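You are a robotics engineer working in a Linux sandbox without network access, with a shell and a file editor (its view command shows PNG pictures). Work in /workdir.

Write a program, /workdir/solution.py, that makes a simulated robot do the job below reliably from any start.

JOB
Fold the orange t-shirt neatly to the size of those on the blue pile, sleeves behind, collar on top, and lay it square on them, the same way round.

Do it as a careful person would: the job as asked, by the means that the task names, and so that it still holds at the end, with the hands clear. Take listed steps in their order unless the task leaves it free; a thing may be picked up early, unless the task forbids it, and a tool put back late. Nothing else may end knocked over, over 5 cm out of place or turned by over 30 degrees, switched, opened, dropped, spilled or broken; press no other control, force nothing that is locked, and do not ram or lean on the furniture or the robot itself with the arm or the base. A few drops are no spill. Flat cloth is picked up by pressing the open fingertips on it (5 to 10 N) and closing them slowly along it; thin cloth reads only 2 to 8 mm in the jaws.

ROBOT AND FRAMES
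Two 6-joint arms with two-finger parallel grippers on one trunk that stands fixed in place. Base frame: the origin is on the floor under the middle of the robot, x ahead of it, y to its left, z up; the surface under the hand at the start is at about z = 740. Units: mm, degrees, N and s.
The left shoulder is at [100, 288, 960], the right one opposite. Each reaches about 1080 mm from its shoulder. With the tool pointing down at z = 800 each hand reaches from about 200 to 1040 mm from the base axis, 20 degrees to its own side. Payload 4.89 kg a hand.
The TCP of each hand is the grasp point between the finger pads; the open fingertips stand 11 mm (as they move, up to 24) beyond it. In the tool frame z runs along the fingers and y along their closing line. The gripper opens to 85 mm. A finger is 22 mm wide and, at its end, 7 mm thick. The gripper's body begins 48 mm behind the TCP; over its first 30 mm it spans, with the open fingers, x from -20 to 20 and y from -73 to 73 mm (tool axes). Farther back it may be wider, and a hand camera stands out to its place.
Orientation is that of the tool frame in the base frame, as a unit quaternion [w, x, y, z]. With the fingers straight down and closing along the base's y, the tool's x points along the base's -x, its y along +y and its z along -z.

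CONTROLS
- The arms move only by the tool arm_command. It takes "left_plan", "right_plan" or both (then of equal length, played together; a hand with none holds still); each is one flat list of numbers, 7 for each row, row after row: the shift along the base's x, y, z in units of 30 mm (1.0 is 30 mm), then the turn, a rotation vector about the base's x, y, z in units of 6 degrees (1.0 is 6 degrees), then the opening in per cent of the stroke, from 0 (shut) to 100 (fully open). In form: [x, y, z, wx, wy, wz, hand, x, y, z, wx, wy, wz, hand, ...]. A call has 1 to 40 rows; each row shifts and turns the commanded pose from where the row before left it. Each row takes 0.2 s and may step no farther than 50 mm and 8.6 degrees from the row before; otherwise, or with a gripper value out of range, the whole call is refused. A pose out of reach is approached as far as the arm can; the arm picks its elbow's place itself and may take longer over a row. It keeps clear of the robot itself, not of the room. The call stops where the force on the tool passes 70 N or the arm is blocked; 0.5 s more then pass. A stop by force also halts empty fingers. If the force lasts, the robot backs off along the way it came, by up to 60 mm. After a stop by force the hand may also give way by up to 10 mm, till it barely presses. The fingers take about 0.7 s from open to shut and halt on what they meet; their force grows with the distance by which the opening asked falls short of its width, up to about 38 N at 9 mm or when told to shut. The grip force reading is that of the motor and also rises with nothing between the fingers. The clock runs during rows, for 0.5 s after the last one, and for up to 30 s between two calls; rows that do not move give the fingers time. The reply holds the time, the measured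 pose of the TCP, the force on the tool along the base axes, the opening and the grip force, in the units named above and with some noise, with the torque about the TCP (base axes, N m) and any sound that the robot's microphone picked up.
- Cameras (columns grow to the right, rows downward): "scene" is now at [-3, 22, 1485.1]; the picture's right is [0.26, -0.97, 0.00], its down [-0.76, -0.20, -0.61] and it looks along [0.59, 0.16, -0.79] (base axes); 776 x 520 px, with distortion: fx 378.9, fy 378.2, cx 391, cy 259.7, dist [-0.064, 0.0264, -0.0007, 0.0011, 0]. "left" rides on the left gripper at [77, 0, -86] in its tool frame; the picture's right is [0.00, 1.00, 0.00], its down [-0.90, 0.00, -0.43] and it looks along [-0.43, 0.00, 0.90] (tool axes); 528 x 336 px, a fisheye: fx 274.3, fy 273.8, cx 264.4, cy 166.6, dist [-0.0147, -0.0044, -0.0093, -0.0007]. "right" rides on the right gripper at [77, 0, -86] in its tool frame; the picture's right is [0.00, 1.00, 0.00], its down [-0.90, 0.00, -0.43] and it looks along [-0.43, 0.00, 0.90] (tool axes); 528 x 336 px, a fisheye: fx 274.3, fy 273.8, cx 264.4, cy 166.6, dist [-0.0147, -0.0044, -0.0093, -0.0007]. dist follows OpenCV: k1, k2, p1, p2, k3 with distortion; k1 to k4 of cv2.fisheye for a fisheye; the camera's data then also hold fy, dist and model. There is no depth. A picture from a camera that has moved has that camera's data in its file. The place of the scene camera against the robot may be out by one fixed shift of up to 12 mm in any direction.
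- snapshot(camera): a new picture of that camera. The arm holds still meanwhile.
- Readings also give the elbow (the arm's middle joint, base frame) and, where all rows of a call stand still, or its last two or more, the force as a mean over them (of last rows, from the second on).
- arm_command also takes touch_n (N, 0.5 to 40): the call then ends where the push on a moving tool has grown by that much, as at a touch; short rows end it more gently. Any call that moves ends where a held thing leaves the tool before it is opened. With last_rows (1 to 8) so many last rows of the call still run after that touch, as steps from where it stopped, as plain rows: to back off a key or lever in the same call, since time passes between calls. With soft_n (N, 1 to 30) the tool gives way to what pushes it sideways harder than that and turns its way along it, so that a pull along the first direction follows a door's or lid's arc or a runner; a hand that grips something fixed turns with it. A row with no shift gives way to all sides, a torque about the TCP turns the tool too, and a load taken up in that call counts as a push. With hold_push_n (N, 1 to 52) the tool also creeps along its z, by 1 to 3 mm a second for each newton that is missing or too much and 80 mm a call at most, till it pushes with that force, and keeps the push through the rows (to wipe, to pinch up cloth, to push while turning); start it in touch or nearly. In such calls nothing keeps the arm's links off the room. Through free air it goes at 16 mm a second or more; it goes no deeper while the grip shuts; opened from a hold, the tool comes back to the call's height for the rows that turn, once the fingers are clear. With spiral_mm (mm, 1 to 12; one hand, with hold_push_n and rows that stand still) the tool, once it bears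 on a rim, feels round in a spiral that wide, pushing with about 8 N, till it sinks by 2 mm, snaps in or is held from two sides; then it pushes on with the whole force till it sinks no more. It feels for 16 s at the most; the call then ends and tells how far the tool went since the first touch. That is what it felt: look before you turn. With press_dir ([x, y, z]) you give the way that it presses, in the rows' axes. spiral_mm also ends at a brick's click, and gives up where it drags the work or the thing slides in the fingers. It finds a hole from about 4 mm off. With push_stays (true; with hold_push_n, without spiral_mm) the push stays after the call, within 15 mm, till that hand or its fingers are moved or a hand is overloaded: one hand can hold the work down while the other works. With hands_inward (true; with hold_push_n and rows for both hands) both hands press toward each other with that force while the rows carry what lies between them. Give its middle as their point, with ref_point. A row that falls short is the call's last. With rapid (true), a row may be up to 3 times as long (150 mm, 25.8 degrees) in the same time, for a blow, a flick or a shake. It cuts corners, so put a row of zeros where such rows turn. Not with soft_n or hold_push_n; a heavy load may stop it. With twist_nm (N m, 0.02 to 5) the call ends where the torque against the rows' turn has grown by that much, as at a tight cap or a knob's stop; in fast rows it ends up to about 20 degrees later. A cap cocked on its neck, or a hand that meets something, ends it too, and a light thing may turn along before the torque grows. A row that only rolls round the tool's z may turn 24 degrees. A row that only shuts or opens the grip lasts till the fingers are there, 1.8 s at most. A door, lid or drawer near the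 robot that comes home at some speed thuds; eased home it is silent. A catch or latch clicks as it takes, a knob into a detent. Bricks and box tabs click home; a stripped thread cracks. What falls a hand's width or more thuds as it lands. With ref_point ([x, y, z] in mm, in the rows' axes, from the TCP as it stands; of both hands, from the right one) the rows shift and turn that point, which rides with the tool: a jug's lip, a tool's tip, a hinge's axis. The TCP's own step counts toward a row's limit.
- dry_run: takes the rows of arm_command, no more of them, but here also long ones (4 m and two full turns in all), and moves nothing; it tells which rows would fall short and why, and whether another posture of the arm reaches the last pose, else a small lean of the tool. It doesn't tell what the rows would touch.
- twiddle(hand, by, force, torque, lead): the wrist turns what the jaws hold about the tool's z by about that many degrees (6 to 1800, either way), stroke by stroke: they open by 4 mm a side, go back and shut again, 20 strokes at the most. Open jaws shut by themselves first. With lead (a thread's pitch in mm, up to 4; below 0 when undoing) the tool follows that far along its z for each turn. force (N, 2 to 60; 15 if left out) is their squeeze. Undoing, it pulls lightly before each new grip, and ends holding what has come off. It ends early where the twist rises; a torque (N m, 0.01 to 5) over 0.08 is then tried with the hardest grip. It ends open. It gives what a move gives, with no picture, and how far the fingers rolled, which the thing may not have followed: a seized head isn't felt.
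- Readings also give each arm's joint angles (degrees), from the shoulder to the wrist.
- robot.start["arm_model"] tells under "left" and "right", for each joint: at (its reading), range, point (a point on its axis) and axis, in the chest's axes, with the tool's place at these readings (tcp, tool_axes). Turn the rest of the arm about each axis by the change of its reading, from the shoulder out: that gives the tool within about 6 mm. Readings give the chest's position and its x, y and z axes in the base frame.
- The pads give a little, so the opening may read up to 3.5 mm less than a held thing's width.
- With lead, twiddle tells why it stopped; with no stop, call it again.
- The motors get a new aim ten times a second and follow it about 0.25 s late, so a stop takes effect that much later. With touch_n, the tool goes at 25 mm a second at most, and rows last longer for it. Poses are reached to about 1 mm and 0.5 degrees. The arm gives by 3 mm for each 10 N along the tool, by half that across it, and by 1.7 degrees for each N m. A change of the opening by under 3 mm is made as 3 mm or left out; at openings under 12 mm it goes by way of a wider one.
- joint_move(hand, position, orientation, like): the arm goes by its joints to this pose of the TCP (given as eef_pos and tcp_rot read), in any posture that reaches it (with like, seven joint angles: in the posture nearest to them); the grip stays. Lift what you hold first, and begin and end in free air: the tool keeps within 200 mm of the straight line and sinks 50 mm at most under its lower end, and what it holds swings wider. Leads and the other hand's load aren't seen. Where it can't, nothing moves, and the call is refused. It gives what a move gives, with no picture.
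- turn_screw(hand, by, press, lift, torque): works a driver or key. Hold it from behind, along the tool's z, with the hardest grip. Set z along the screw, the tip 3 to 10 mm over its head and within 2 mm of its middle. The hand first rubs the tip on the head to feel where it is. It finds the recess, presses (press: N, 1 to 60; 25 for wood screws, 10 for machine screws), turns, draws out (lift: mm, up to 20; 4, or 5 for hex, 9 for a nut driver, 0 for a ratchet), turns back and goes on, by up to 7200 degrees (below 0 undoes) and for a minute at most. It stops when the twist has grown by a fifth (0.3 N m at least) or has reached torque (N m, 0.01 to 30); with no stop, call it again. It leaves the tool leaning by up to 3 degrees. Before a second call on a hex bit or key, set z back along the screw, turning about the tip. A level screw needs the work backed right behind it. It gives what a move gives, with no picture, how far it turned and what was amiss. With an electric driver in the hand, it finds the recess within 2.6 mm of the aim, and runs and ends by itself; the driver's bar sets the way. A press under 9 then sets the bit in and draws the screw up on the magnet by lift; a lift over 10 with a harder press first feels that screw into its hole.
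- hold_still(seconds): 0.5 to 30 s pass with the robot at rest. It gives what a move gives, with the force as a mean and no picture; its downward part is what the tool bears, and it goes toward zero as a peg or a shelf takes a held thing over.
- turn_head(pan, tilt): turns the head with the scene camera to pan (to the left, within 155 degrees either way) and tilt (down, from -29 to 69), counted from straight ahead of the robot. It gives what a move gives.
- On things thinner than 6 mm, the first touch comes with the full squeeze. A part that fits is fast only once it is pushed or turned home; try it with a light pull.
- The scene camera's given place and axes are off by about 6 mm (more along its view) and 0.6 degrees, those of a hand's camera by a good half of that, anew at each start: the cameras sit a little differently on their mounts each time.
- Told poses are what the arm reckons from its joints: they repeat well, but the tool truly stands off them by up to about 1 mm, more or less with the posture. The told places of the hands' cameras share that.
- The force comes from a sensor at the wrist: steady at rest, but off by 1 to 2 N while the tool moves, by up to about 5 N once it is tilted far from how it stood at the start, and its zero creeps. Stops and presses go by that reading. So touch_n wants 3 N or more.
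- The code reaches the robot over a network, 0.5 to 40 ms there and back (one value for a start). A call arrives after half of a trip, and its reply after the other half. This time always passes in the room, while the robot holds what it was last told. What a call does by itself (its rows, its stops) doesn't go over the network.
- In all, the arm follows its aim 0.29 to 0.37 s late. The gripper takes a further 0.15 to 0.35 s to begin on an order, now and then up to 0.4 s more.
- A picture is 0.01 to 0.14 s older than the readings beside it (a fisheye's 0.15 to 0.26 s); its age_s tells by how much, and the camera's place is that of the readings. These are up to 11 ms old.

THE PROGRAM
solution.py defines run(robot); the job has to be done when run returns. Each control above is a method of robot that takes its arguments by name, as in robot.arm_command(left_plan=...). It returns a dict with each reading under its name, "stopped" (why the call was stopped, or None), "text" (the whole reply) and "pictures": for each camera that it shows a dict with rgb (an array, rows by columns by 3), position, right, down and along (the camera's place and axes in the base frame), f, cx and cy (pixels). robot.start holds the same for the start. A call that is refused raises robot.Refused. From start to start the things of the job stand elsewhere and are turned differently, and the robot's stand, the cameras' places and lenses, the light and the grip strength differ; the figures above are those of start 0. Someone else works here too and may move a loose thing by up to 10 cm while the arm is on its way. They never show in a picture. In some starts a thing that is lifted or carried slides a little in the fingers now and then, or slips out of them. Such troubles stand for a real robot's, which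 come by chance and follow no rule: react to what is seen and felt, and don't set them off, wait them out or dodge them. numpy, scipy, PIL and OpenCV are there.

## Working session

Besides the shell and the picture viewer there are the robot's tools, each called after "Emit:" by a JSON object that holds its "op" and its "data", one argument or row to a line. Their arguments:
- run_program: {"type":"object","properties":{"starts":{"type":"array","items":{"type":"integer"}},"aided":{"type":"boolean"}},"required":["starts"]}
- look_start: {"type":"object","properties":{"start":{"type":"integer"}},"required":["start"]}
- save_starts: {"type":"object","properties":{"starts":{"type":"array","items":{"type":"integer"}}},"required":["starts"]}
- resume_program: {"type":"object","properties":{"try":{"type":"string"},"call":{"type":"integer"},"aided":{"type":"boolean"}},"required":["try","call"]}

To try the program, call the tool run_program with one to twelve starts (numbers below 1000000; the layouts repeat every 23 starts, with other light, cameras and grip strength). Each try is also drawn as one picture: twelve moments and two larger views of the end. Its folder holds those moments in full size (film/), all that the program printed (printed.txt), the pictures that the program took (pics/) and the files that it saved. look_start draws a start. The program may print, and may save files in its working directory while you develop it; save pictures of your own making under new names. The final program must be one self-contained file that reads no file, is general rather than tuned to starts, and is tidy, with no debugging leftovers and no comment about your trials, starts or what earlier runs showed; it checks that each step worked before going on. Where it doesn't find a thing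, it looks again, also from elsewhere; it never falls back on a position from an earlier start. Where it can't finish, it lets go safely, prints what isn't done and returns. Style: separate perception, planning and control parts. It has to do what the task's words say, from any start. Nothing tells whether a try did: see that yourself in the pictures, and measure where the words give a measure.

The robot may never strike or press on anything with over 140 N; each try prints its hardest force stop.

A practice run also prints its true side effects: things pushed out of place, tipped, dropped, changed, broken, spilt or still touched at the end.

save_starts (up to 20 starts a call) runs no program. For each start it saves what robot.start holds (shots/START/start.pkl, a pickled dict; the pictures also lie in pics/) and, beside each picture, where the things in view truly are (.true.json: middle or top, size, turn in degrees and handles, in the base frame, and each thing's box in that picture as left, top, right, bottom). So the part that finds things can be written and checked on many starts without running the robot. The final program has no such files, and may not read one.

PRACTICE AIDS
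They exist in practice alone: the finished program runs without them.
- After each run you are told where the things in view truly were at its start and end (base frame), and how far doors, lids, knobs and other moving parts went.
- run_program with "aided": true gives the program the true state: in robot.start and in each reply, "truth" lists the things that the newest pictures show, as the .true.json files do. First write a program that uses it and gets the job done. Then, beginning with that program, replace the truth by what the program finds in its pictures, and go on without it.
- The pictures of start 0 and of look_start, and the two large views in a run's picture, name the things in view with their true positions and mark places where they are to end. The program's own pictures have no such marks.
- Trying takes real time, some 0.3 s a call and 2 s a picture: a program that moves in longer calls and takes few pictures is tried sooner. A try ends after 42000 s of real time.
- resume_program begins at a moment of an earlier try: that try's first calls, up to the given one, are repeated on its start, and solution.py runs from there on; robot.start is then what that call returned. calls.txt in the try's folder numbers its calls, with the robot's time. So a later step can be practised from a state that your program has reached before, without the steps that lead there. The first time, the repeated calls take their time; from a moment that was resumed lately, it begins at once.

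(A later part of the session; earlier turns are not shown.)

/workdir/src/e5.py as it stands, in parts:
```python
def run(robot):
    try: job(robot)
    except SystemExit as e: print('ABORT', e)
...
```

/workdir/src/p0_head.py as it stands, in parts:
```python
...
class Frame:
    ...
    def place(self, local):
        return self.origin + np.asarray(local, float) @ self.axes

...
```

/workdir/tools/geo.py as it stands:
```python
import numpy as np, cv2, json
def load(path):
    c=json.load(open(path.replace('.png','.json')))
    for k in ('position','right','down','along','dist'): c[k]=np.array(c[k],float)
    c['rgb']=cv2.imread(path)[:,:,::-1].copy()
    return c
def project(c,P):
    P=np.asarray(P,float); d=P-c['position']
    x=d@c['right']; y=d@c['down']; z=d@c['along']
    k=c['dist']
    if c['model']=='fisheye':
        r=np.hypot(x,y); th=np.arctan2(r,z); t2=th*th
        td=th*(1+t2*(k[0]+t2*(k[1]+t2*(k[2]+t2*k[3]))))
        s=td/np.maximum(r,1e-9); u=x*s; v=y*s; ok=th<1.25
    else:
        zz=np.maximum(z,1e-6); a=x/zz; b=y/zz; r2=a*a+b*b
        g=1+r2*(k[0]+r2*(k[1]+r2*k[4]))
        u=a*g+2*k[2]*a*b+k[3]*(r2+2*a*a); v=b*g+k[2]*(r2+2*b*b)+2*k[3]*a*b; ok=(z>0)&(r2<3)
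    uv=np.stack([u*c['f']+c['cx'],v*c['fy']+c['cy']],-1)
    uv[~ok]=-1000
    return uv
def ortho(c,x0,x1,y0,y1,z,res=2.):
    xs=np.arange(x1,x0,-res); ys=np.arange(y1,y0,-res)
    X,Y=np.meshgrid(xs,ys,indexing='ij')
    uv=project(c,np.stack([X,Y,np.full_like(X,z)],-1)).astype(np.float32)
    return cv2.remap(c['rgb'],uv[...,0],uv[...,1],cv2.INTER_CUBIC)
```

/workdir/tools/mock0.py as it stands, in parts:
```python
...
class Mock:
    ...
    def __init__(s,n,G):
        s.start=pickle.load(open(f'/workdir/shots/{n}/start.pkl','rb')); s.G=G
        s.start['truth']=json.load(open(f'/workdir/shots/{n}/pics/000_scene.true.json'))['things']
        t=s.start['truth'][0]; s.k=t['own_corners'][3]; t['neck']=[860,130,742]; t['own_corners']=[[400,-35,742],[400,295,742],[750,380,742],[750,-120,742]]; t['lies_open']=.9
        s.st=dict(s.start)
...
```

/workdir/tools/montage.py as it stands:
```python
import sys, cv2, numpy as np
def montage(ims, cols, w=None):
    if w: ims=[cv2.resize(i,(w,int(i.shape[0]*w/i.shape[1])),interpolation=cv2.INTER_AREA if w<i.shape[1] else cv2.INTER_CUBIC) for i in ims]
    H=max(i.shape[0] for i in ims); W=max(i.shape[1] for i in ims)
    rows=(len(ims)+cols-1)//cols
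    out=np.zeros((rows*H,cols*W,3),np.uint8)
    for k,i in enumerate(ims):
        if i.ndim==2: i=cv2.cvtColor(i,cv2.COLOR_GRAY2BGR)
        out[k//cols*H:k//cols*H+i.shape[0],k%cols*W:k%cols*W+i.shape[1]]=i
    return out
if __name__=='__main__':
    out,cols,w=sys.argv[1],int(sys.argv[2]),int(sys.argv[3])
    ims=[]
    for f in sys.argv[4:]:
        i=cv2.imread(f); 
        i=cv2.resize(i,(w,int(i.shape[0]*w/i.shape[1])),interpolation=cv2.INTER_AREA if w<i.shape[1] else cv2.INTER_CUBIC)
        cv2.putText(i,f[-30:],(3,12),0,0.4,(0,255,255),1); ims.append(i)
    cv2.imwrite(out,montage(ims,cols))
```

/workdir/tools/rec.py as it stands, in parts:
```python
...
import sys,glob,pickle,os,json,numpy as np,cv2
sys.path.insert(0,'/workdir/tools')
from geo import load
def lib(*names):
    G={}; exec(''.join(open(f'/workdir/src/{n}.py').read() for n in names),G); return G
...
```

```bash
cd /workdir; sed -n '18,200p' runs/007_start5/printed.txt | cut -c1-150 | head -62; ls runs/007_start5/pics | grep png | tr '\n' ' '
```

```text
#18 pinch t25.0 W409  | [590,530,760] F[-0.3,-0.8,0.2] w5.3 | [568,97,743] F[0.5,0.6,5.9] w4.8
#20 hang t27.5 W474  | [810,435,1110] F[-0.2,0.0,-0.7] w5.3 | [810,4,1106] F[-0.5,0.6,-0.7] w4.8
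#21 hang t28.4 W499  | [810,447,1109] F[0.1,-1.0,-0.2] w5.3 | [810,-7,1111] F[-0.3,1.0,-0.8] w4.8
#22 hang t29.4 W521  | [810,460,1111] F[-0.2,-1.8,-0.4] w5.3 | [811,-20,1110] F[-0.1,1.9,-0.2] w4.8
   held 480 T 1.9
     truth [[832,446,818],[813,128,782],[809,-36,1115],[812,444,1107]] neck [820.0, 187.0, 1109.0] top 1137.0
#24 lay t33.0 W609  | [440,460,754] F[1.1,-1.2,0.6] w5.3 | [440,-20,754] F[0.4,1.4,-0.1] w4.8
#25 release t35.1 W658  | [440,460,754] F[0.7,0.0,0.7] w5.3 | [432,-29,863] F[0.1,0.6,-0.7] w23.5
#26 look t37.1 W702  | [440,460,754] F[0.7,0.1,0.4] w5.3 | [665,160,1140] F[-0.9,0.6,-1.1] w84.7
     truth [[715,476,742],[739,148,751],[431,-15,744],[441,445,749]] neck [436.0, 195.0, 768.0] top 780.0
diag [700.4965726 405.9909985] -144.15821655449287 0.47606945037841797
c2 [760.32669119 128.47278845] [431. -15.]
#29 pinch t39.4 W753  | [440,460,754] F[0.6,0.0,0.3] w5.3 | [420,2,825] F[-0.2,0.0,-0.1] w31.2
     refine [429.   2.] [24.  3.]
#31 pinch t40.8 W785  | [440,461,754] F[0.8,-0.2,0.3] w5.3 | [445,4,742] F[-0.1,0.2,1.0] w31.2
     press {'right': np.float64(1.1)}
#32 pinch t42.6 W826  | [440,460,754] F[0.6,0.1,0.3] w5.3 | [445,4,742] F[-1.2,0.6,5.4] w5.3
#34 hang t44.8 W879  | [369,430,1150] F[0.1,-0.3,-1.0] w5.3 | [370,-11,1148] F[-0.1,0.5,-0.1] w4.4
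#35 hang t45.8 W899  | [371,443,1150] F[-0.2,-1.6,-0.9] w5.3 | [370,-22,1150] F[-0.1,0.9,-0.7] w4.4
   held 465 T 1.3
     truth [[375,442,854],[364,105,825],[370,-41,1148],[372,428,1146]] neck [363.0, 174.0, 1143.0] top 1176.0
#37 lay t49.6 W988  | [780,442,755] F[-0.2,-0.1,-0.1] w5.3 | [781,-23,754] F[-0.4,0.5,-0.1] w4.4
#38 release t51.9 W1019  | [788,451,864] F[0.0,0.1,-0.3] w24.0 | [789,-31,865] F[-0.2,0.1,0.0] w24.4
#39 look t53.9 W1024  | [595,344,1120] F[0.0,0.0,-1.2] w85.1 | [595,75,1120] F[-0.7,-0.1,-1.0] w85.1
     truth [[487,440,747],[476,99,748],[798,-39,754],[779,428,751]] neck [796.0, 175.0, 749.0] top 778.0
skirt [937.74371454 222.07571252] 176.0266008279764 0.5573738813400269
#43 pinch t56.0 W1031  | [488,407,826] F[0.3,-0.3,0.2] w31.2 | [467,101,825] F[0.1,-0.1,0.3] w30.8
     refine [479. 407.] [ 2. 19.]
     refine [458. 102.] [ 8. 16.]
#46 pinch t57.5 W1043  | [491,426,743] F[-0.6,-0.4,4.7] w31.2 | [476,119,743] F[0.0,0.5,0.7] w30.8
     press {'left': np.float64(4.5), 'right': np.float64(0.4)}
#47 pinch t59.1 W1072  | [492,426,743] F[1.6,-0.3,6.9] w2.0 | [476,119,743] F[1.2,0.0,5.2] w2.4
#50 hang t61.8 W1116  | [348,350,1247] F[0.2,-0.3,-1.2] w1.5 | [349,49,1247] F[0.2,0.2,-1.0] w2.4
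#51 hang t62.7 W1127  | [351,356,1250] F[-0.5,-0.4,-0.7] w1.5 | [350,44,1250] F[-0.1,0.2,-0.8] w2.4
#52 hang t63.6 W1138  | [350,361,1250] F[0.2,-0.5,-0.6] w1.5 | [350,39,1250] F[0.0,0.6,-0.6] w2.4
#53 hang t64.6 W1149  | [350,366,1249] F[0.0,-1.7,0.0] w1.5 | [350,34,1250] F[-0.2,2.0,-0.3] w2.4
   held 332 T 1.9
     truth [[350,380,1247],[342,21,1250],[325,15,868],[350,371,858]] neck [348.0, 159.0, 787.0] top 1269.0
#55 job t67.8 W1194  | [725,365,941] F[0.2,-0.6,-0.6] w1.5 | [725,34,941] F[-0.2,1.0,-0.8] w2.4
     truth [[725,378,938],[716,21,941],[489,-74,751],[461,406,741]] neck [381.0, 150.0, 742.0] top 959.0
#59 job t70.1 W1229  | [525,367,855] F[0.5,-1.4,0.0] w1.5 | [525,34,855] F[-0.1,1.2,-0.4] w2.4
     truth [[525,380,853],[516,21,856],[490,-74,751],[461,406,741]] neck [381.0, 150.0, 742.0] top 874.0
shoulders [370.93419229 146.72041738] 5.980702962227741 0.8164297342300415
#63 job t72.0 W1265  | [404,316,755] F[0.1,-1.1,0.6] w1.5 | [439,-13,754] F[0.2,1.1,0.2] w2.4
#64 release t74.2 W1287  | [392,316,864] F[-0.3,-0.3,-0.1] w24.0 | [426,-14,864] F[-0.5,0.1,-0.5] w24.4
#65 look t76.3 W1290  | [525,294,1070] F[-0.2,0.2,-1.2] w85.1 | [525,24,1070] F[-0.4,-0.1,-1.0] w85.1
     truth [[398,320,742],[424,-28,757],[489,-91,745],[465,406,742]] neck [374.0, 151.0, 742.0] top 766.0
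half [361.05209168 160.39758971] 2.0947625465903057 0.5367336869239807
#69 pinch t78.1 W1297  | [504,396,826] F[0.2,-0.3,-0.1] w31.2 | [521,-65,825] F[-0.6,-0.2,-0.2] w31.2
     refine [508. 404.] [-0. -1.]
     refine [525. -72.] [-2.  3.]
#72 pinch t79.7 W1310  | [504,395,743] F[-1.2,0.5,5.4] w31.2 | [519,-61,743] F[-0.5,0.0,1.7] w31.2
     press {'left': np.float64(5.5), 'right': np.float64(1.9)}
#73 pinch t81.3 W1342  | [504,395,744] F[1.2,0.3,1.9] w2.9 | [519,-61,743] F[-0.7,0.1,5.8] w3.5
#76 fold_sleeve t83.3 W1390  | [504,176,754] F[-0.3,1.0,0.8] w2.9 | [519,-61,743] F[-0.6,0.0,5.6] w3.5
#78 release t85.7 W1442  | [530,130,863] F[0.0,-0.3,-0.2] w23.5 | [519,-61,743] F[-0.1,-1.1,5.0] w3.5
#79 job t87.5 W1474  | [506,434,1070] F[-0.7,-0.2,-1.0] w85.1 | [520,-60,743] F[-0.6,-1.0,5.3] w3.5
#81 fold_sleeve t89.5 W1513  | [506,435,1070] F[-0.7,-0.1,-1.1] w85.1 | [504,153,762] F[0.5,-1.3,2.2] w3.3
#83 release t92.1 W1546  | [506,434,1070] F[-0.3,0.2,-1.1] w85.1 | [526,200,841] F[1.1,-0.6,1.3] w24.4
#84 look t93.7 W1549  | [507,430,1069] F[-0.4,0.5,-0.8] w85.1 | [526,193,848] F[1.1,-0.6,1.1] w85.1
     truth [[406,228,777],[426,61,749],[474,170,772],[492,165,752]] neck [375.0, 154.0, 742.0] top 802.0
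package [  20.06997993 -132.78918804] [266.18704094 112.33177541]
000_left.png 000_right.png 000_scene.png 003_left.png 004_right.png 005_scene.png 008_left.png 012_left.png 016_right.png 018_right.png 022_right.png 026_scene.png 031_right.png 032_scene.png 034_right.png 038_right.png 041_scene.png 046_left.png 047_right.png 048_scene.png 050_left.png 051_right.png 055_left.png 056_right.png 062_scene.png 064_left.png 065_right.png 066_scene.png 068_left.png 069_right.png 070_scene.png 075_left.png 076_right.png 077_scene.png 079_left.png 080_right.png 083_left.png 084_right.png 087_left.png 090_left.png 093_right.png 096_left.png 097_right.png 098_scene.png 100_left.png 101_right.png 105_left.png 106_right.png 108_scene.png 109_left.png 110_right.png 112_scene.png 115_right.png 116_scene.png 
```

```bash
cd /workdir && sed -n '18,200p' runs/007_start13/printed.txt | cut -c1-150 | head -62; ls runs/007_start13/pics | grep png | tr '\n' ' '
```

```text
#18 pinch t27.3 W570  | [641,429,761] F[-0.2,-1.1,0.2] w5.8 | [585,36,746] F[-1.4,2.3,9.5] w6.1
#20 hang t29.7 W636  | [860,335,1110] F[0.3,-2.0,-0.5] w5.8 | [859,-97,1106] F[0.4,1.8,-1.0] w5.0
   held 430 T 1.9
     truth [[826,136,896],[866,-103,1095],[848,-20,816],[857,324,1097]] neck [850.0, 251.0, 876.0] top 1130.0
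#22 lay t33.2 W728  | [490,335,754] F[0.2,-1.7,0.2] w5.8 | [491,-94,754] F[1.1,0.8,1.3] w4.7
#23 release t35.3 W784  | [490,335,754] F[0.1,-1.0,0.3] w5.8 | [482,-103,864] F[-0.3,0.1,-0.6] w24.1
#24 look t37.2 W835  | [490,335,754] F[0.4,-1.2,0.5] w5.8 | [715,60,1140] F[0.4,-0.2,-0.7] w85.3
     truth [[677,125,742],[498,-87,750],[783,-15,746],[494,325,743]] neck [723.0, 256.0, 742.0] top 775.0
diag [727.3906218  253.05425015] -143.72438908863137 0.7211898565292358
c2 [789.32029479 -24.00299232] [783. -15.]
#27 pinch t39.2 W887  | [490,335,754] F[0.0,-1.1,-0.1] w5.8 | [779,-9,824] F[0.0,0.1,0.7] w31.3
     refine [787.  -7.] [1. 1.]
#29 pinch t40.5 W921  | [490,335,754] F[-0.1,-1.2,0.1] w5.8 | [779,-7,742] F[0.5,0.1,1.1] w31.3
     press {'right': np.float64(0.4)}
#30 pinch t42.0 W961  | [490,335,754] F[0.3,-1.3,0.2] w5.8 | [779,-7,743] F[-0.9,0.0,5.2] w2.5
#32 hang t44.5 W1018  | [420,330,1150] F[-0.3,-1.4,-0.5] w5.8 | [420,-110,1148] F[0.6,0.3,-0.3] w2.5
#33 hang t45.4 W1034  | [420,342,1150] F[0.1,-1.0,-0.6] w5.8 | [420,-123,1150] F[-0.3,1.0,-0.6] w2.5
#34 hang t46.3 W1053  | [421,355,1150] F[-0.2,-2.9,-0.5] w5.8 | [420,-135,1150] F[0.0,2.3,-0.4] w2.5
   held 490 T 2.6
     truth [[424,331,861],[420,32,822],[420,-141,1152],[420,344,1138]] neck [439.0, 114.0, 1032.0] top 1171.0
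#36 lay t50.0 W1139  | [829,355,754] F[-0.9,-2.8,-0.1] w5.8 | [830,-135,755] F[-0.4,1.8,0.1] w2.5
#37 release t52.0 W1166  | [838,364,865] F[-0.3,-0.2,-0.6] w23.8 | [839,-144,865] F[-0.1,-0.3,-0.4] w24.5
#38 look t54.1 W1170  | [645,246,1119] F[-1.1,-0.5,-0.1] w85.3 | [645,-25,1120] F[-0.9,0.0,0.3] w85.3
     truth [[545,350,750],[512,15,749],[842,-110,747],[824,348,747]] neck [733.0, 123.0, 742.0] top 770.0
skirt [992.7497313  127.53673894] 173.73640207573905 0.6994287967681885
#42 pinch t56.5 W1178  | [558,337,826] F[0.3,-0.5,-0.2] w31.0 | [524,16,825] F[0.5,-0.3,0.3] w31.7
     refine [560. 346.] [3. 3.]
     refine [523.   8.] [ 1. -1.]
#45 pinch t57.8 W1189  | [563,341,743] F[-1.1,-0.1,3.9] w31.0 | [525,16,743] F[-0.9,-0.6,4.4] w31.7
     press {'left': np.float64(4.1), 'right': np.float64(4.1)}
#46 pinch t59.3 W1214  | [564,340,743] F[-0.9,-1.8,8.6] w2.9 | [525,17,743] F[-0.4,0.8,6.6] w2.5
#49 hang t61.8 W1258  | [398,255,1248] F[-0.3,-1.1,-1.0] w2.9 | [400,-55,1247] F[0.3,0.4,-0.4] w2.5
#50 hang t62.7 W1271  | [400,259,1250] F[0.1,-0.9,-0.6] w2.9 | [400,-58,1250] F[0.1,0.5,-0.4] w2.5
#51 hang t63.5 W1284  | [400,264,1249] F[-0.2,-0.8,0.0] w2.5 | [400,-64,1250] F[0.1,0.7,0.0] w2.5
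#52 hang t64.4 W1295  | [401,268,1251] F[-0.4,-2.0,-0.5] w2.5 | [400,-68,1250] F[0.1,1.3,0.0] w2.5
   held 337 T 1.7
     truth [[393,268,1261],[387,-69,1258],[392,-74,882],[401,308,895]] neck [409.0, 102.0, 810.0] top 1262.0
#54 job t67.5 W1345  | [774,268,940] F[0.1,-1.6,-0.2] w2.9 | [775,-69,940] F[-0.2,0.8,-0.4] w2.5
     truth [[767,268,949],[762,-70,948],[577,-122,743],[606,320,741]] neck [471.0, 99.0, 742.0] top 951.0
#58 job t69.7 W1383  | [576,269,855] F[-0.3,-1.2,0.2] w2.9 | [575,-68,854] F[-0.3,0.8,0.9] w2.5
     truth [[572,269,866],[564,-69,866],[577,-122,743],[607,320,741]] neck [471.0, 99.0, 742.0] top 868.0
shoulders [464.07083998 105.98050159] -3.4123957827691154 0.6200597286224365
#62 job t71.5 W1419  | [515,272,754] F[0.1,-1.5,-0.1] w2.5 | [496,-65,755] F[0.5,0.5,0.5] w2.5
#63 release t73.8 W1449  | [511,283,864] F[-0.1,-0.6,-0.6] w23.8 | [490,-76,864] F[0.2,-0.3,-0.4] w24.5
#64 look t75.3 W1452  | [619,234,1070] F[-0.2,-0.4,-0.1] w85.3 | [619,-36,1069] F[-0.5,-0.2,0.1] w85.3
     truth [[502,276,750],[484,-67,750],[577,-123,744],[607,321,741]] neck [466.0, 99.0, 742.0] top 767.0
half [458.36886592 113.49244206] -6.90533432116132 0.42591509222984314
#68 pinch t76.9 W1458  | [653,312,826] F[0.1,-0.9,0.2] w31.0 | [600,-126,826] F[-0.1,0.2,0.5] w31.7
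     refine [658. 319.] [-5. -7.]
     refine [ 603. -134.] [-4.  9.]
#71 pinch t78.3 W1473  | [650,305,745] F[-1.7,0.6,7.7] w31.3 | [597,-117,743] F[0.6,-0.2,3.2] w31.7
     press {'left': np.float64(7.5), 'right': np.float64(2.7)}
#72 pinch t79.8 W1515  | [649,304,745] F[-1.6,-2.3,8.2] w3.2 | [597,-116,743] F[-0.4,1.6,6.8] w2.5
#75 fold_sleeve t81.8 W1568  | [617,121,753] F[0.2,-0.6,1.7] w2.9 | [597,-116,743] F[-0.5,1.1,6.5] w2.5
#77 release t84.1 W1621  | [637,72,863] F[0.1,-0.5,-0.6] w24.1 | [597,-116,743] F[-0.3,0.9,6.3] w2.5
#78 job t85.8 W1653  | [645,367,1069] F[-1.0,-0.8,-0.1] w85.3 | [597,-116,743] F[-1.6,0.3,7.8] w2.5
#80 fold_sleeve t87.9 W1692  | [645,367,1069] F[-1.2,-0.7,0.1] w85.3 | [612,68,756] F[0.5,-0.3,0.5] w2.2
#82 release t90.2 W1721  | [645,367,1069] F[-1.0,-0.6,0.0] w85.3 | [619,77,867] F[0.0,0.2,-0.2] w24.1
#83 look t91.6 W1723  | [612,234,1020] F[-0.8,0.0,0.5] w85.3 | [612,-35,1020] F[-0.5,0.4,0.1] w85.3
     truth [[496,144,756],[489,-3,765],[585,61,766],[639,167,782]] neck [468.0, 105.0, 742.0] top 786.0
package [  16.66028253 -137.98138772] [254.31910175 107.46805713]
#87 pinch t93.3 W1729  | [686,181,825] F[-0.3,-0.8,-0.1] w46.4 | [663,-7,825] F[-0.1,-0.6,0.0] w46.4
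000_left.png 000_right.png 000_scene.png 003_left.png 004_right.png 005_scene.png 008_left.png 012_left.png 016_right.png 018_right.png 022_right.png 024_scene.png 029_right.png 030_scene.png 032_right.png 035_right.png 040_scene.png 045_left.png 046_right.png 047_scene.png 049_left.png 050_right.png 054_left.png 055_right.png 061_scene.png 063_left.png 064_right.png 065_scene.png 067_left.png 068_right.png 069_scene.png 074_left.png 075_right.png 076_scene.png 078_left.png 079_right.png 082_left.png 083_right.png 086_left.png 089_left.png 092_right.png 095_left.png 096_right.png 097_scene.png 099_left.png 100_right.png 103_left.png 104_right.png 107_scene.png 108_left.png 109_right.png 111_scene.png 114_right.png 115_scene.png 
```

View /workdir/runs/007_start5/film.png

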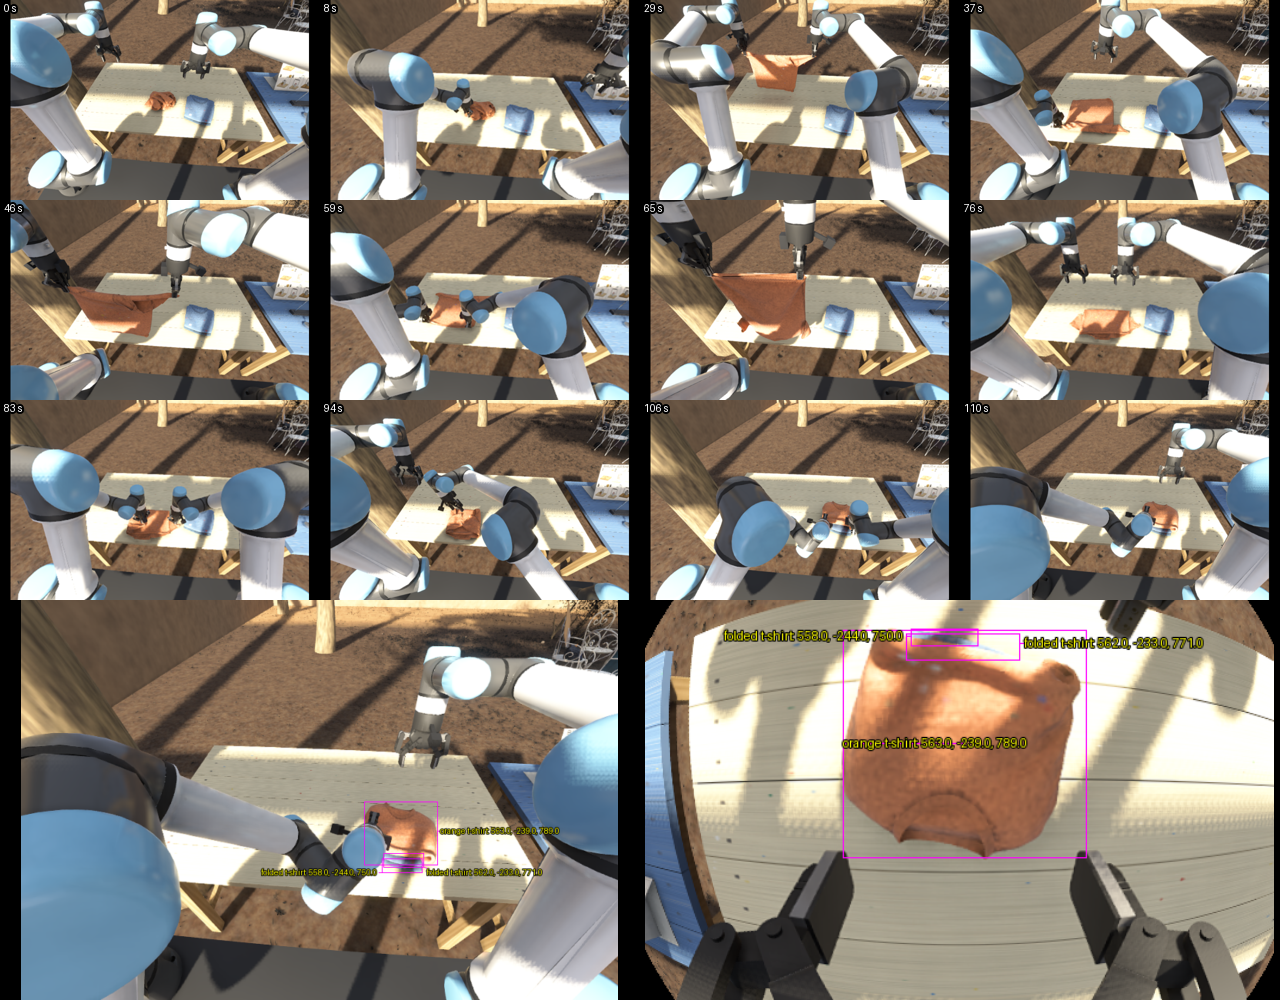

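```bash
cd /workdir && python tools/montage.py view/a.png 3 600 runs/007_start5/pics/{016_right,031_right,046_left,068_left,069_right,075_left,076_right,087_left,090_left,096_left,100_left,101_right,108_scene,109_left,115_right}.png;  python tools/montage.py view/b.png 3 600 runs/007_start13/pics/{016_right,029_right,045_left,067_left,068_right,074_left,075_right,086_left,089_left,095_left,096_right,100_right,107_scene,108_left,114_right}.png
```

```text
(no output)
```

View /workdir/view/a.png

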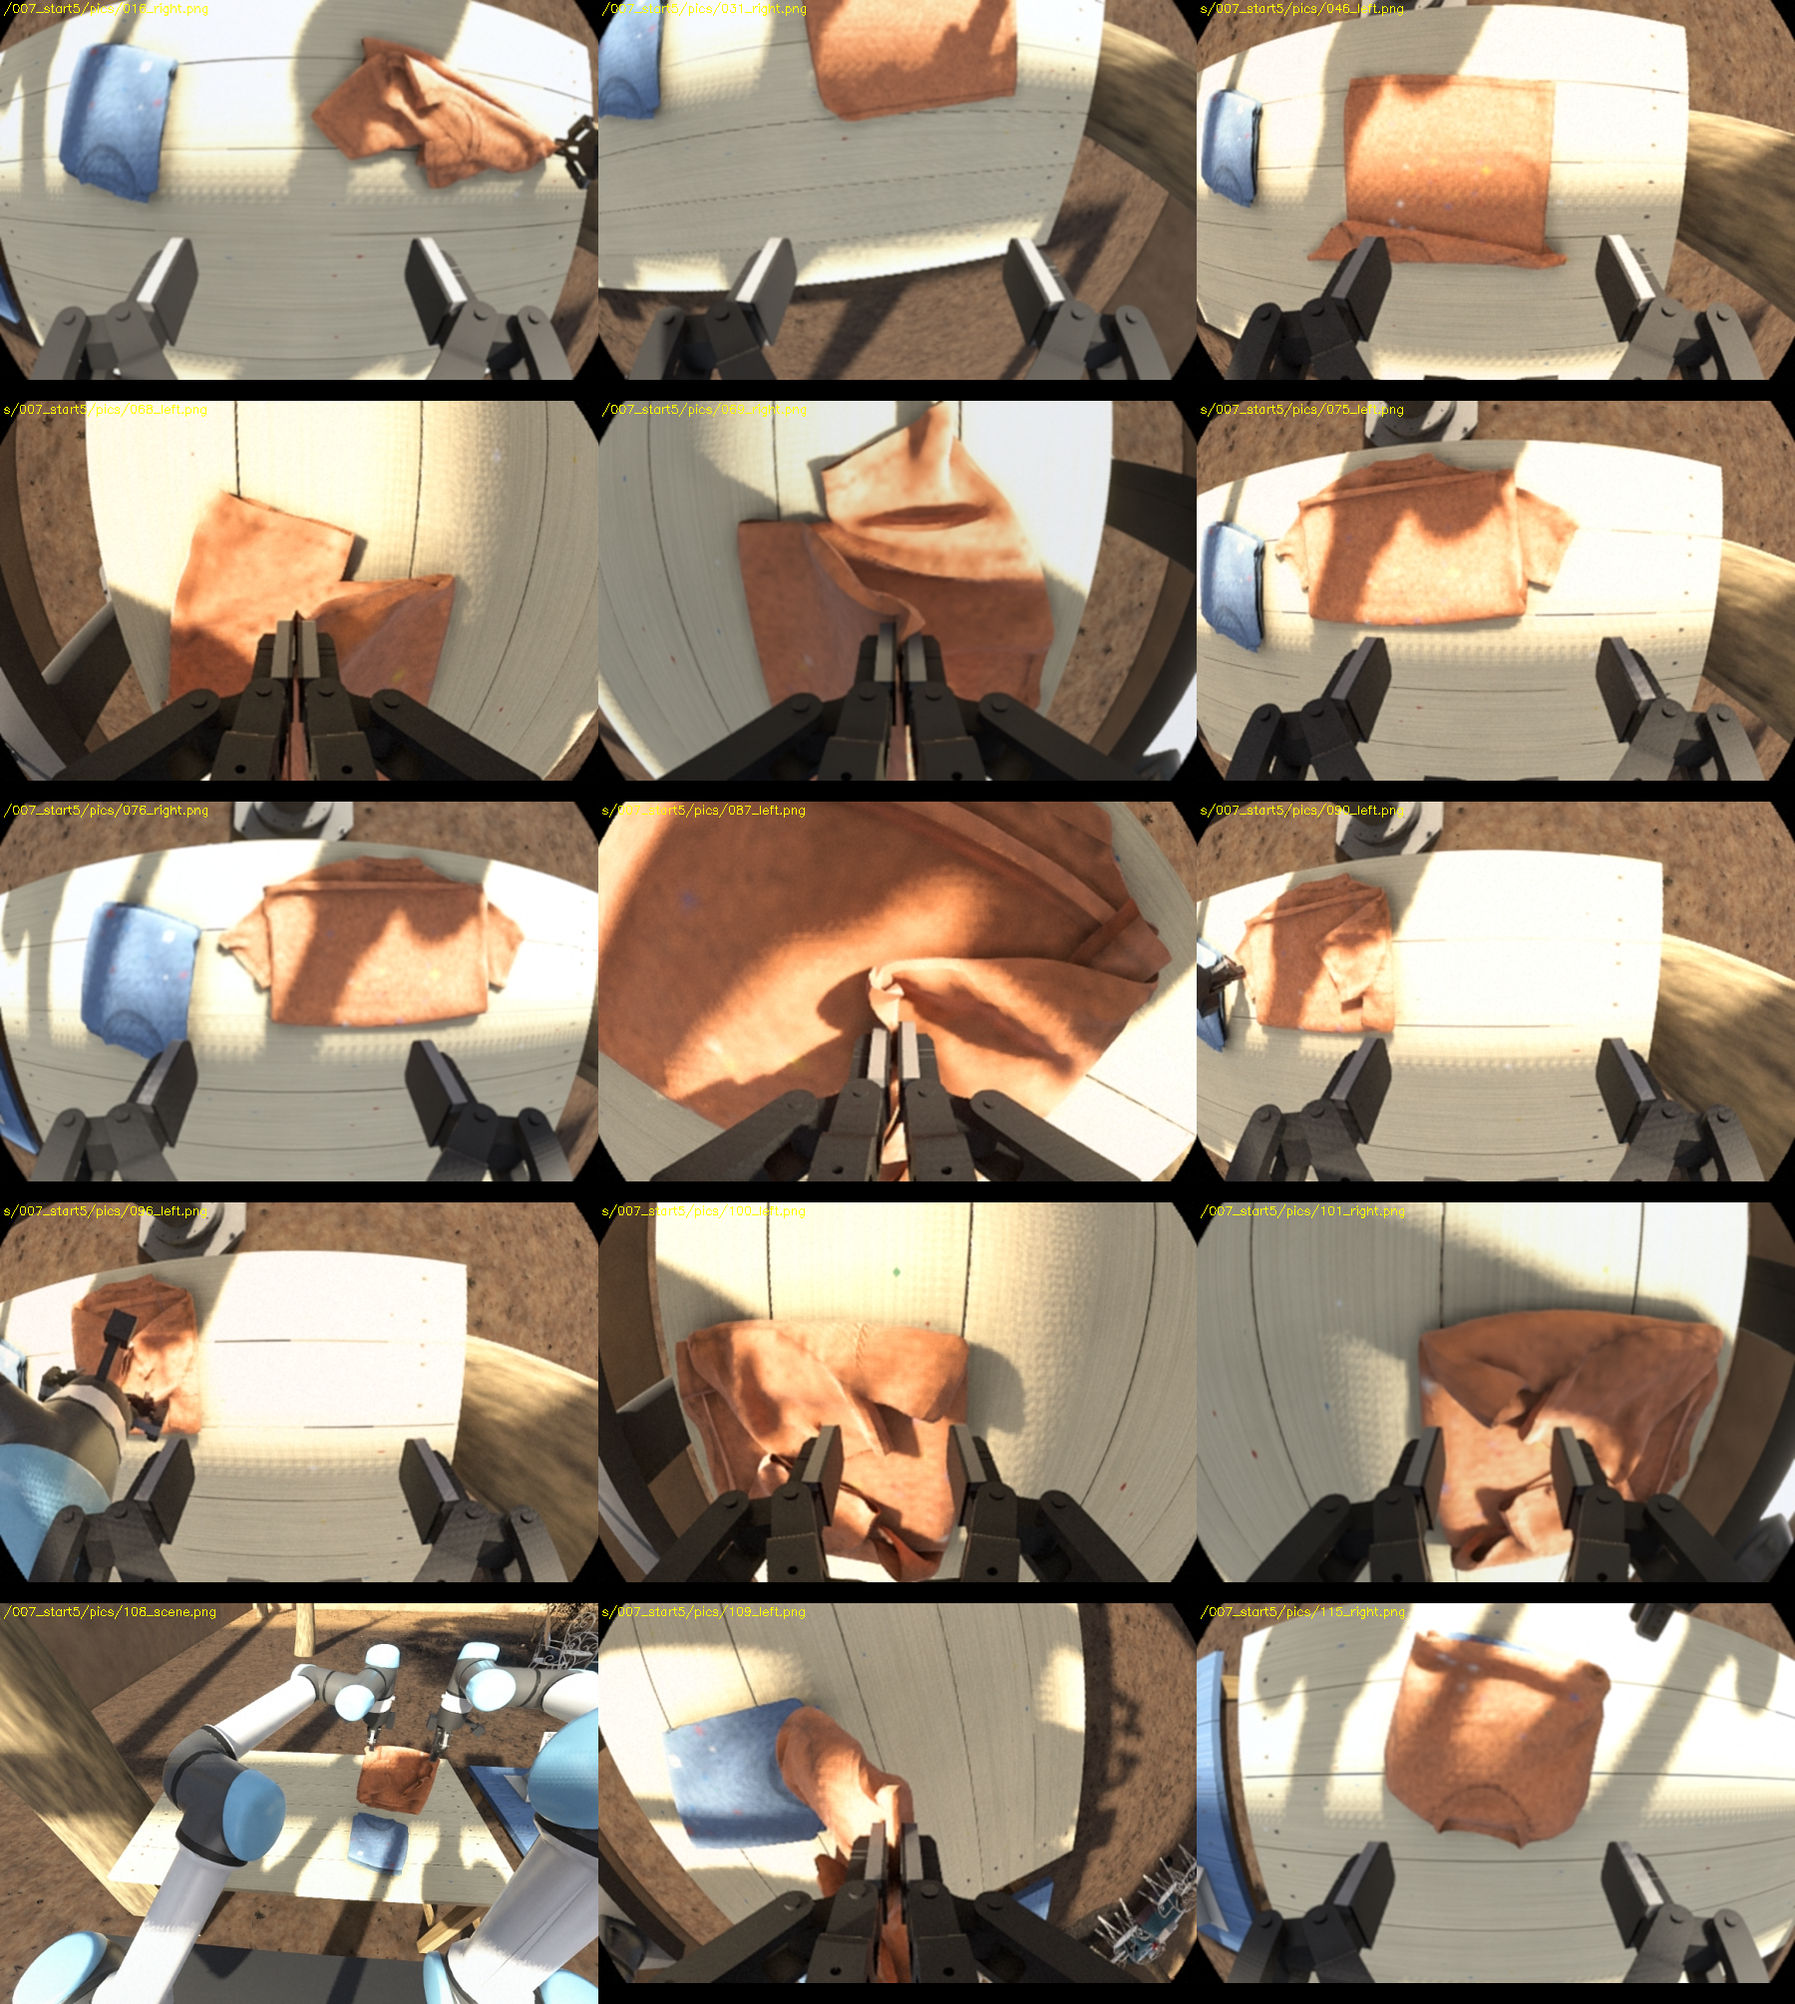

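View /workdir/view/b.png

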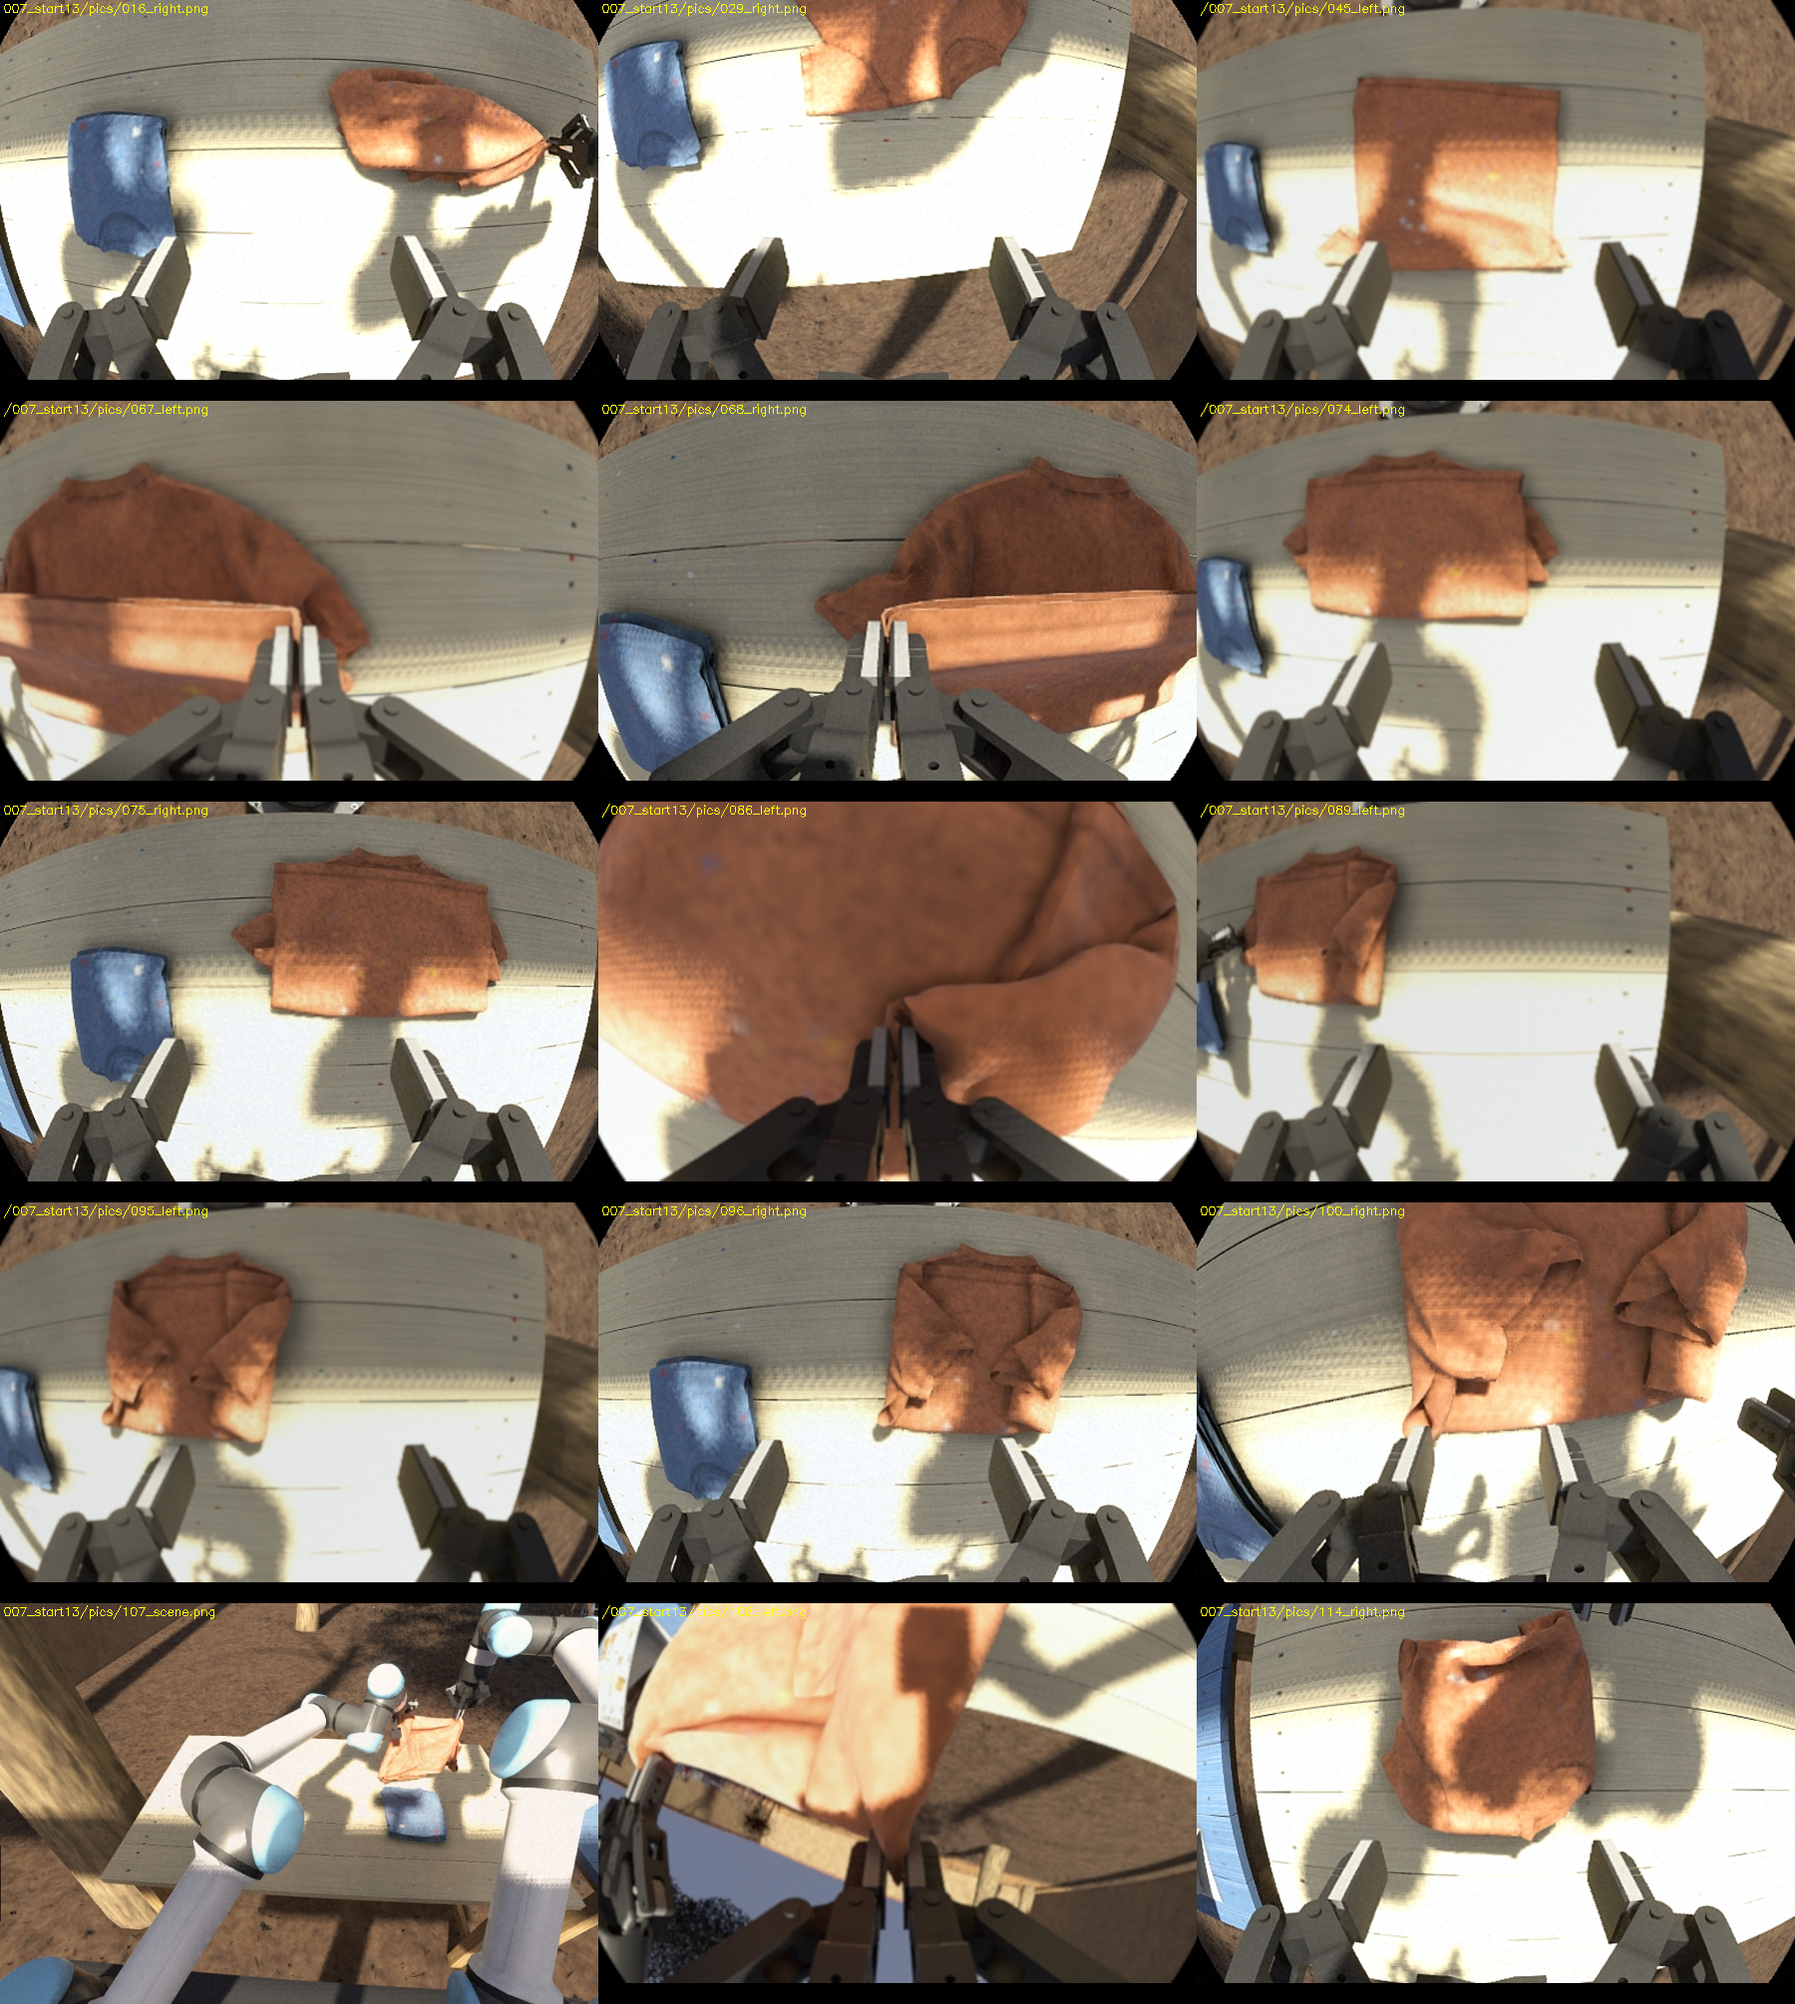

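```bash
cd /workdir && cat > tools/top.py <<'E'
"""top.py RUN out pic[:height[:x,y,turn]] ...  rectified views, 1 px = 1 mm, with a 50 mm grid and the pile's box"""
import sys,numpy as np,cv2,json,pickle
sys.path.insert(0,'/workdir/tools')
from rec import *
from geo import load
from montage import montage
G=lib('p0_head','p1_see','p2_kin')
def pile(run):
    n=int(run.split('start')[1].split('_')[0])%23
    T=json.load(open(f'/workdir/shots/{n}/pics/000_scene.true.json'))['things']
    p=max((t for t in T if 'folded' in t['name']),key=lambda t:t['centre'][2]); return G['Frame'](p['centre'],p['yaw']-90)
def top(c,F,h,rx=200,ry=200,s=1.2,box=None,label=''):
    a,b=np.meshgrid(np.arange(-rx,rx,1/s),np.arange(-ry,ry,1/s),indexing='ij'); xy=F.place(np.stack([a,b],-1))
    px,_=G['project'](c,np.dstack([xy,np.full(a.shape,740.+h)]))
    im=cv2.remap(np.ascontiguousarray(c['rgb'][:,:,::-1]),px,None,cv2.INTER_CUBIC)
    for u in range(-400,401,50):
        for v in range(-400,401,50): cv2.circle(im,(int((v+ry)*s),int((u+rx)*s)),1,(0,160,0),-1)
    if box is not None:
        for (l,w),col in zip(box,((255,0,0),(255,0,255))): cv2.rectangle(im,(int((ry-w/2)*s),int((rx-l/2)*s)),(int((ry+w/2)*s),int((rx+l/2)*s)),col,1)
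    cv2.putText(im,label,(4,14),0,.5,(0,0,255)); return im
if __name__=='__main__':
    out=[]
    for a in sys.argv[3:]:
        run,pic,*r=a.split(':'); c=load(f'/workdir/runs/{run}/pics/{pic}.png'); h=float(r[0]) if r else 2
        F=G['Frame'](*(lambda v:(v[:2],v[2]))([float(x) for x in r[1].split(',')])) if len(r)>1 else pile(run)
        out.append(top(c,F,h,200,290 if len(r)>2 else 200,box=[(244,215)],label=a))
    H=max(o.shape[0] for o in out); W=max(o.shape[1] for o in out)
    out=[cv2.copyMakeBorder(o,0,H-o.shape[0],0,W-o.shape[1],0) for o in out]
    cv2.imwrite(sys.argv[1],montage(out,int(sys.argv[2])))
E
python tools/top.py view/a.png 3 007_start5:004_right:41 007_start5:115_right:55 007_start13:114_right:55 007_start5:076_right:8:490,163,2:w 007_start5:090_left:12:490,163,2 007_start5:100_left:20:490,163,2 007_start13:075_right:8:585,100,-5:w 007_start13:095_left:15:585,100,-5 007_start13:096_right:15:585,100,-5
```

```text
(no output)
```

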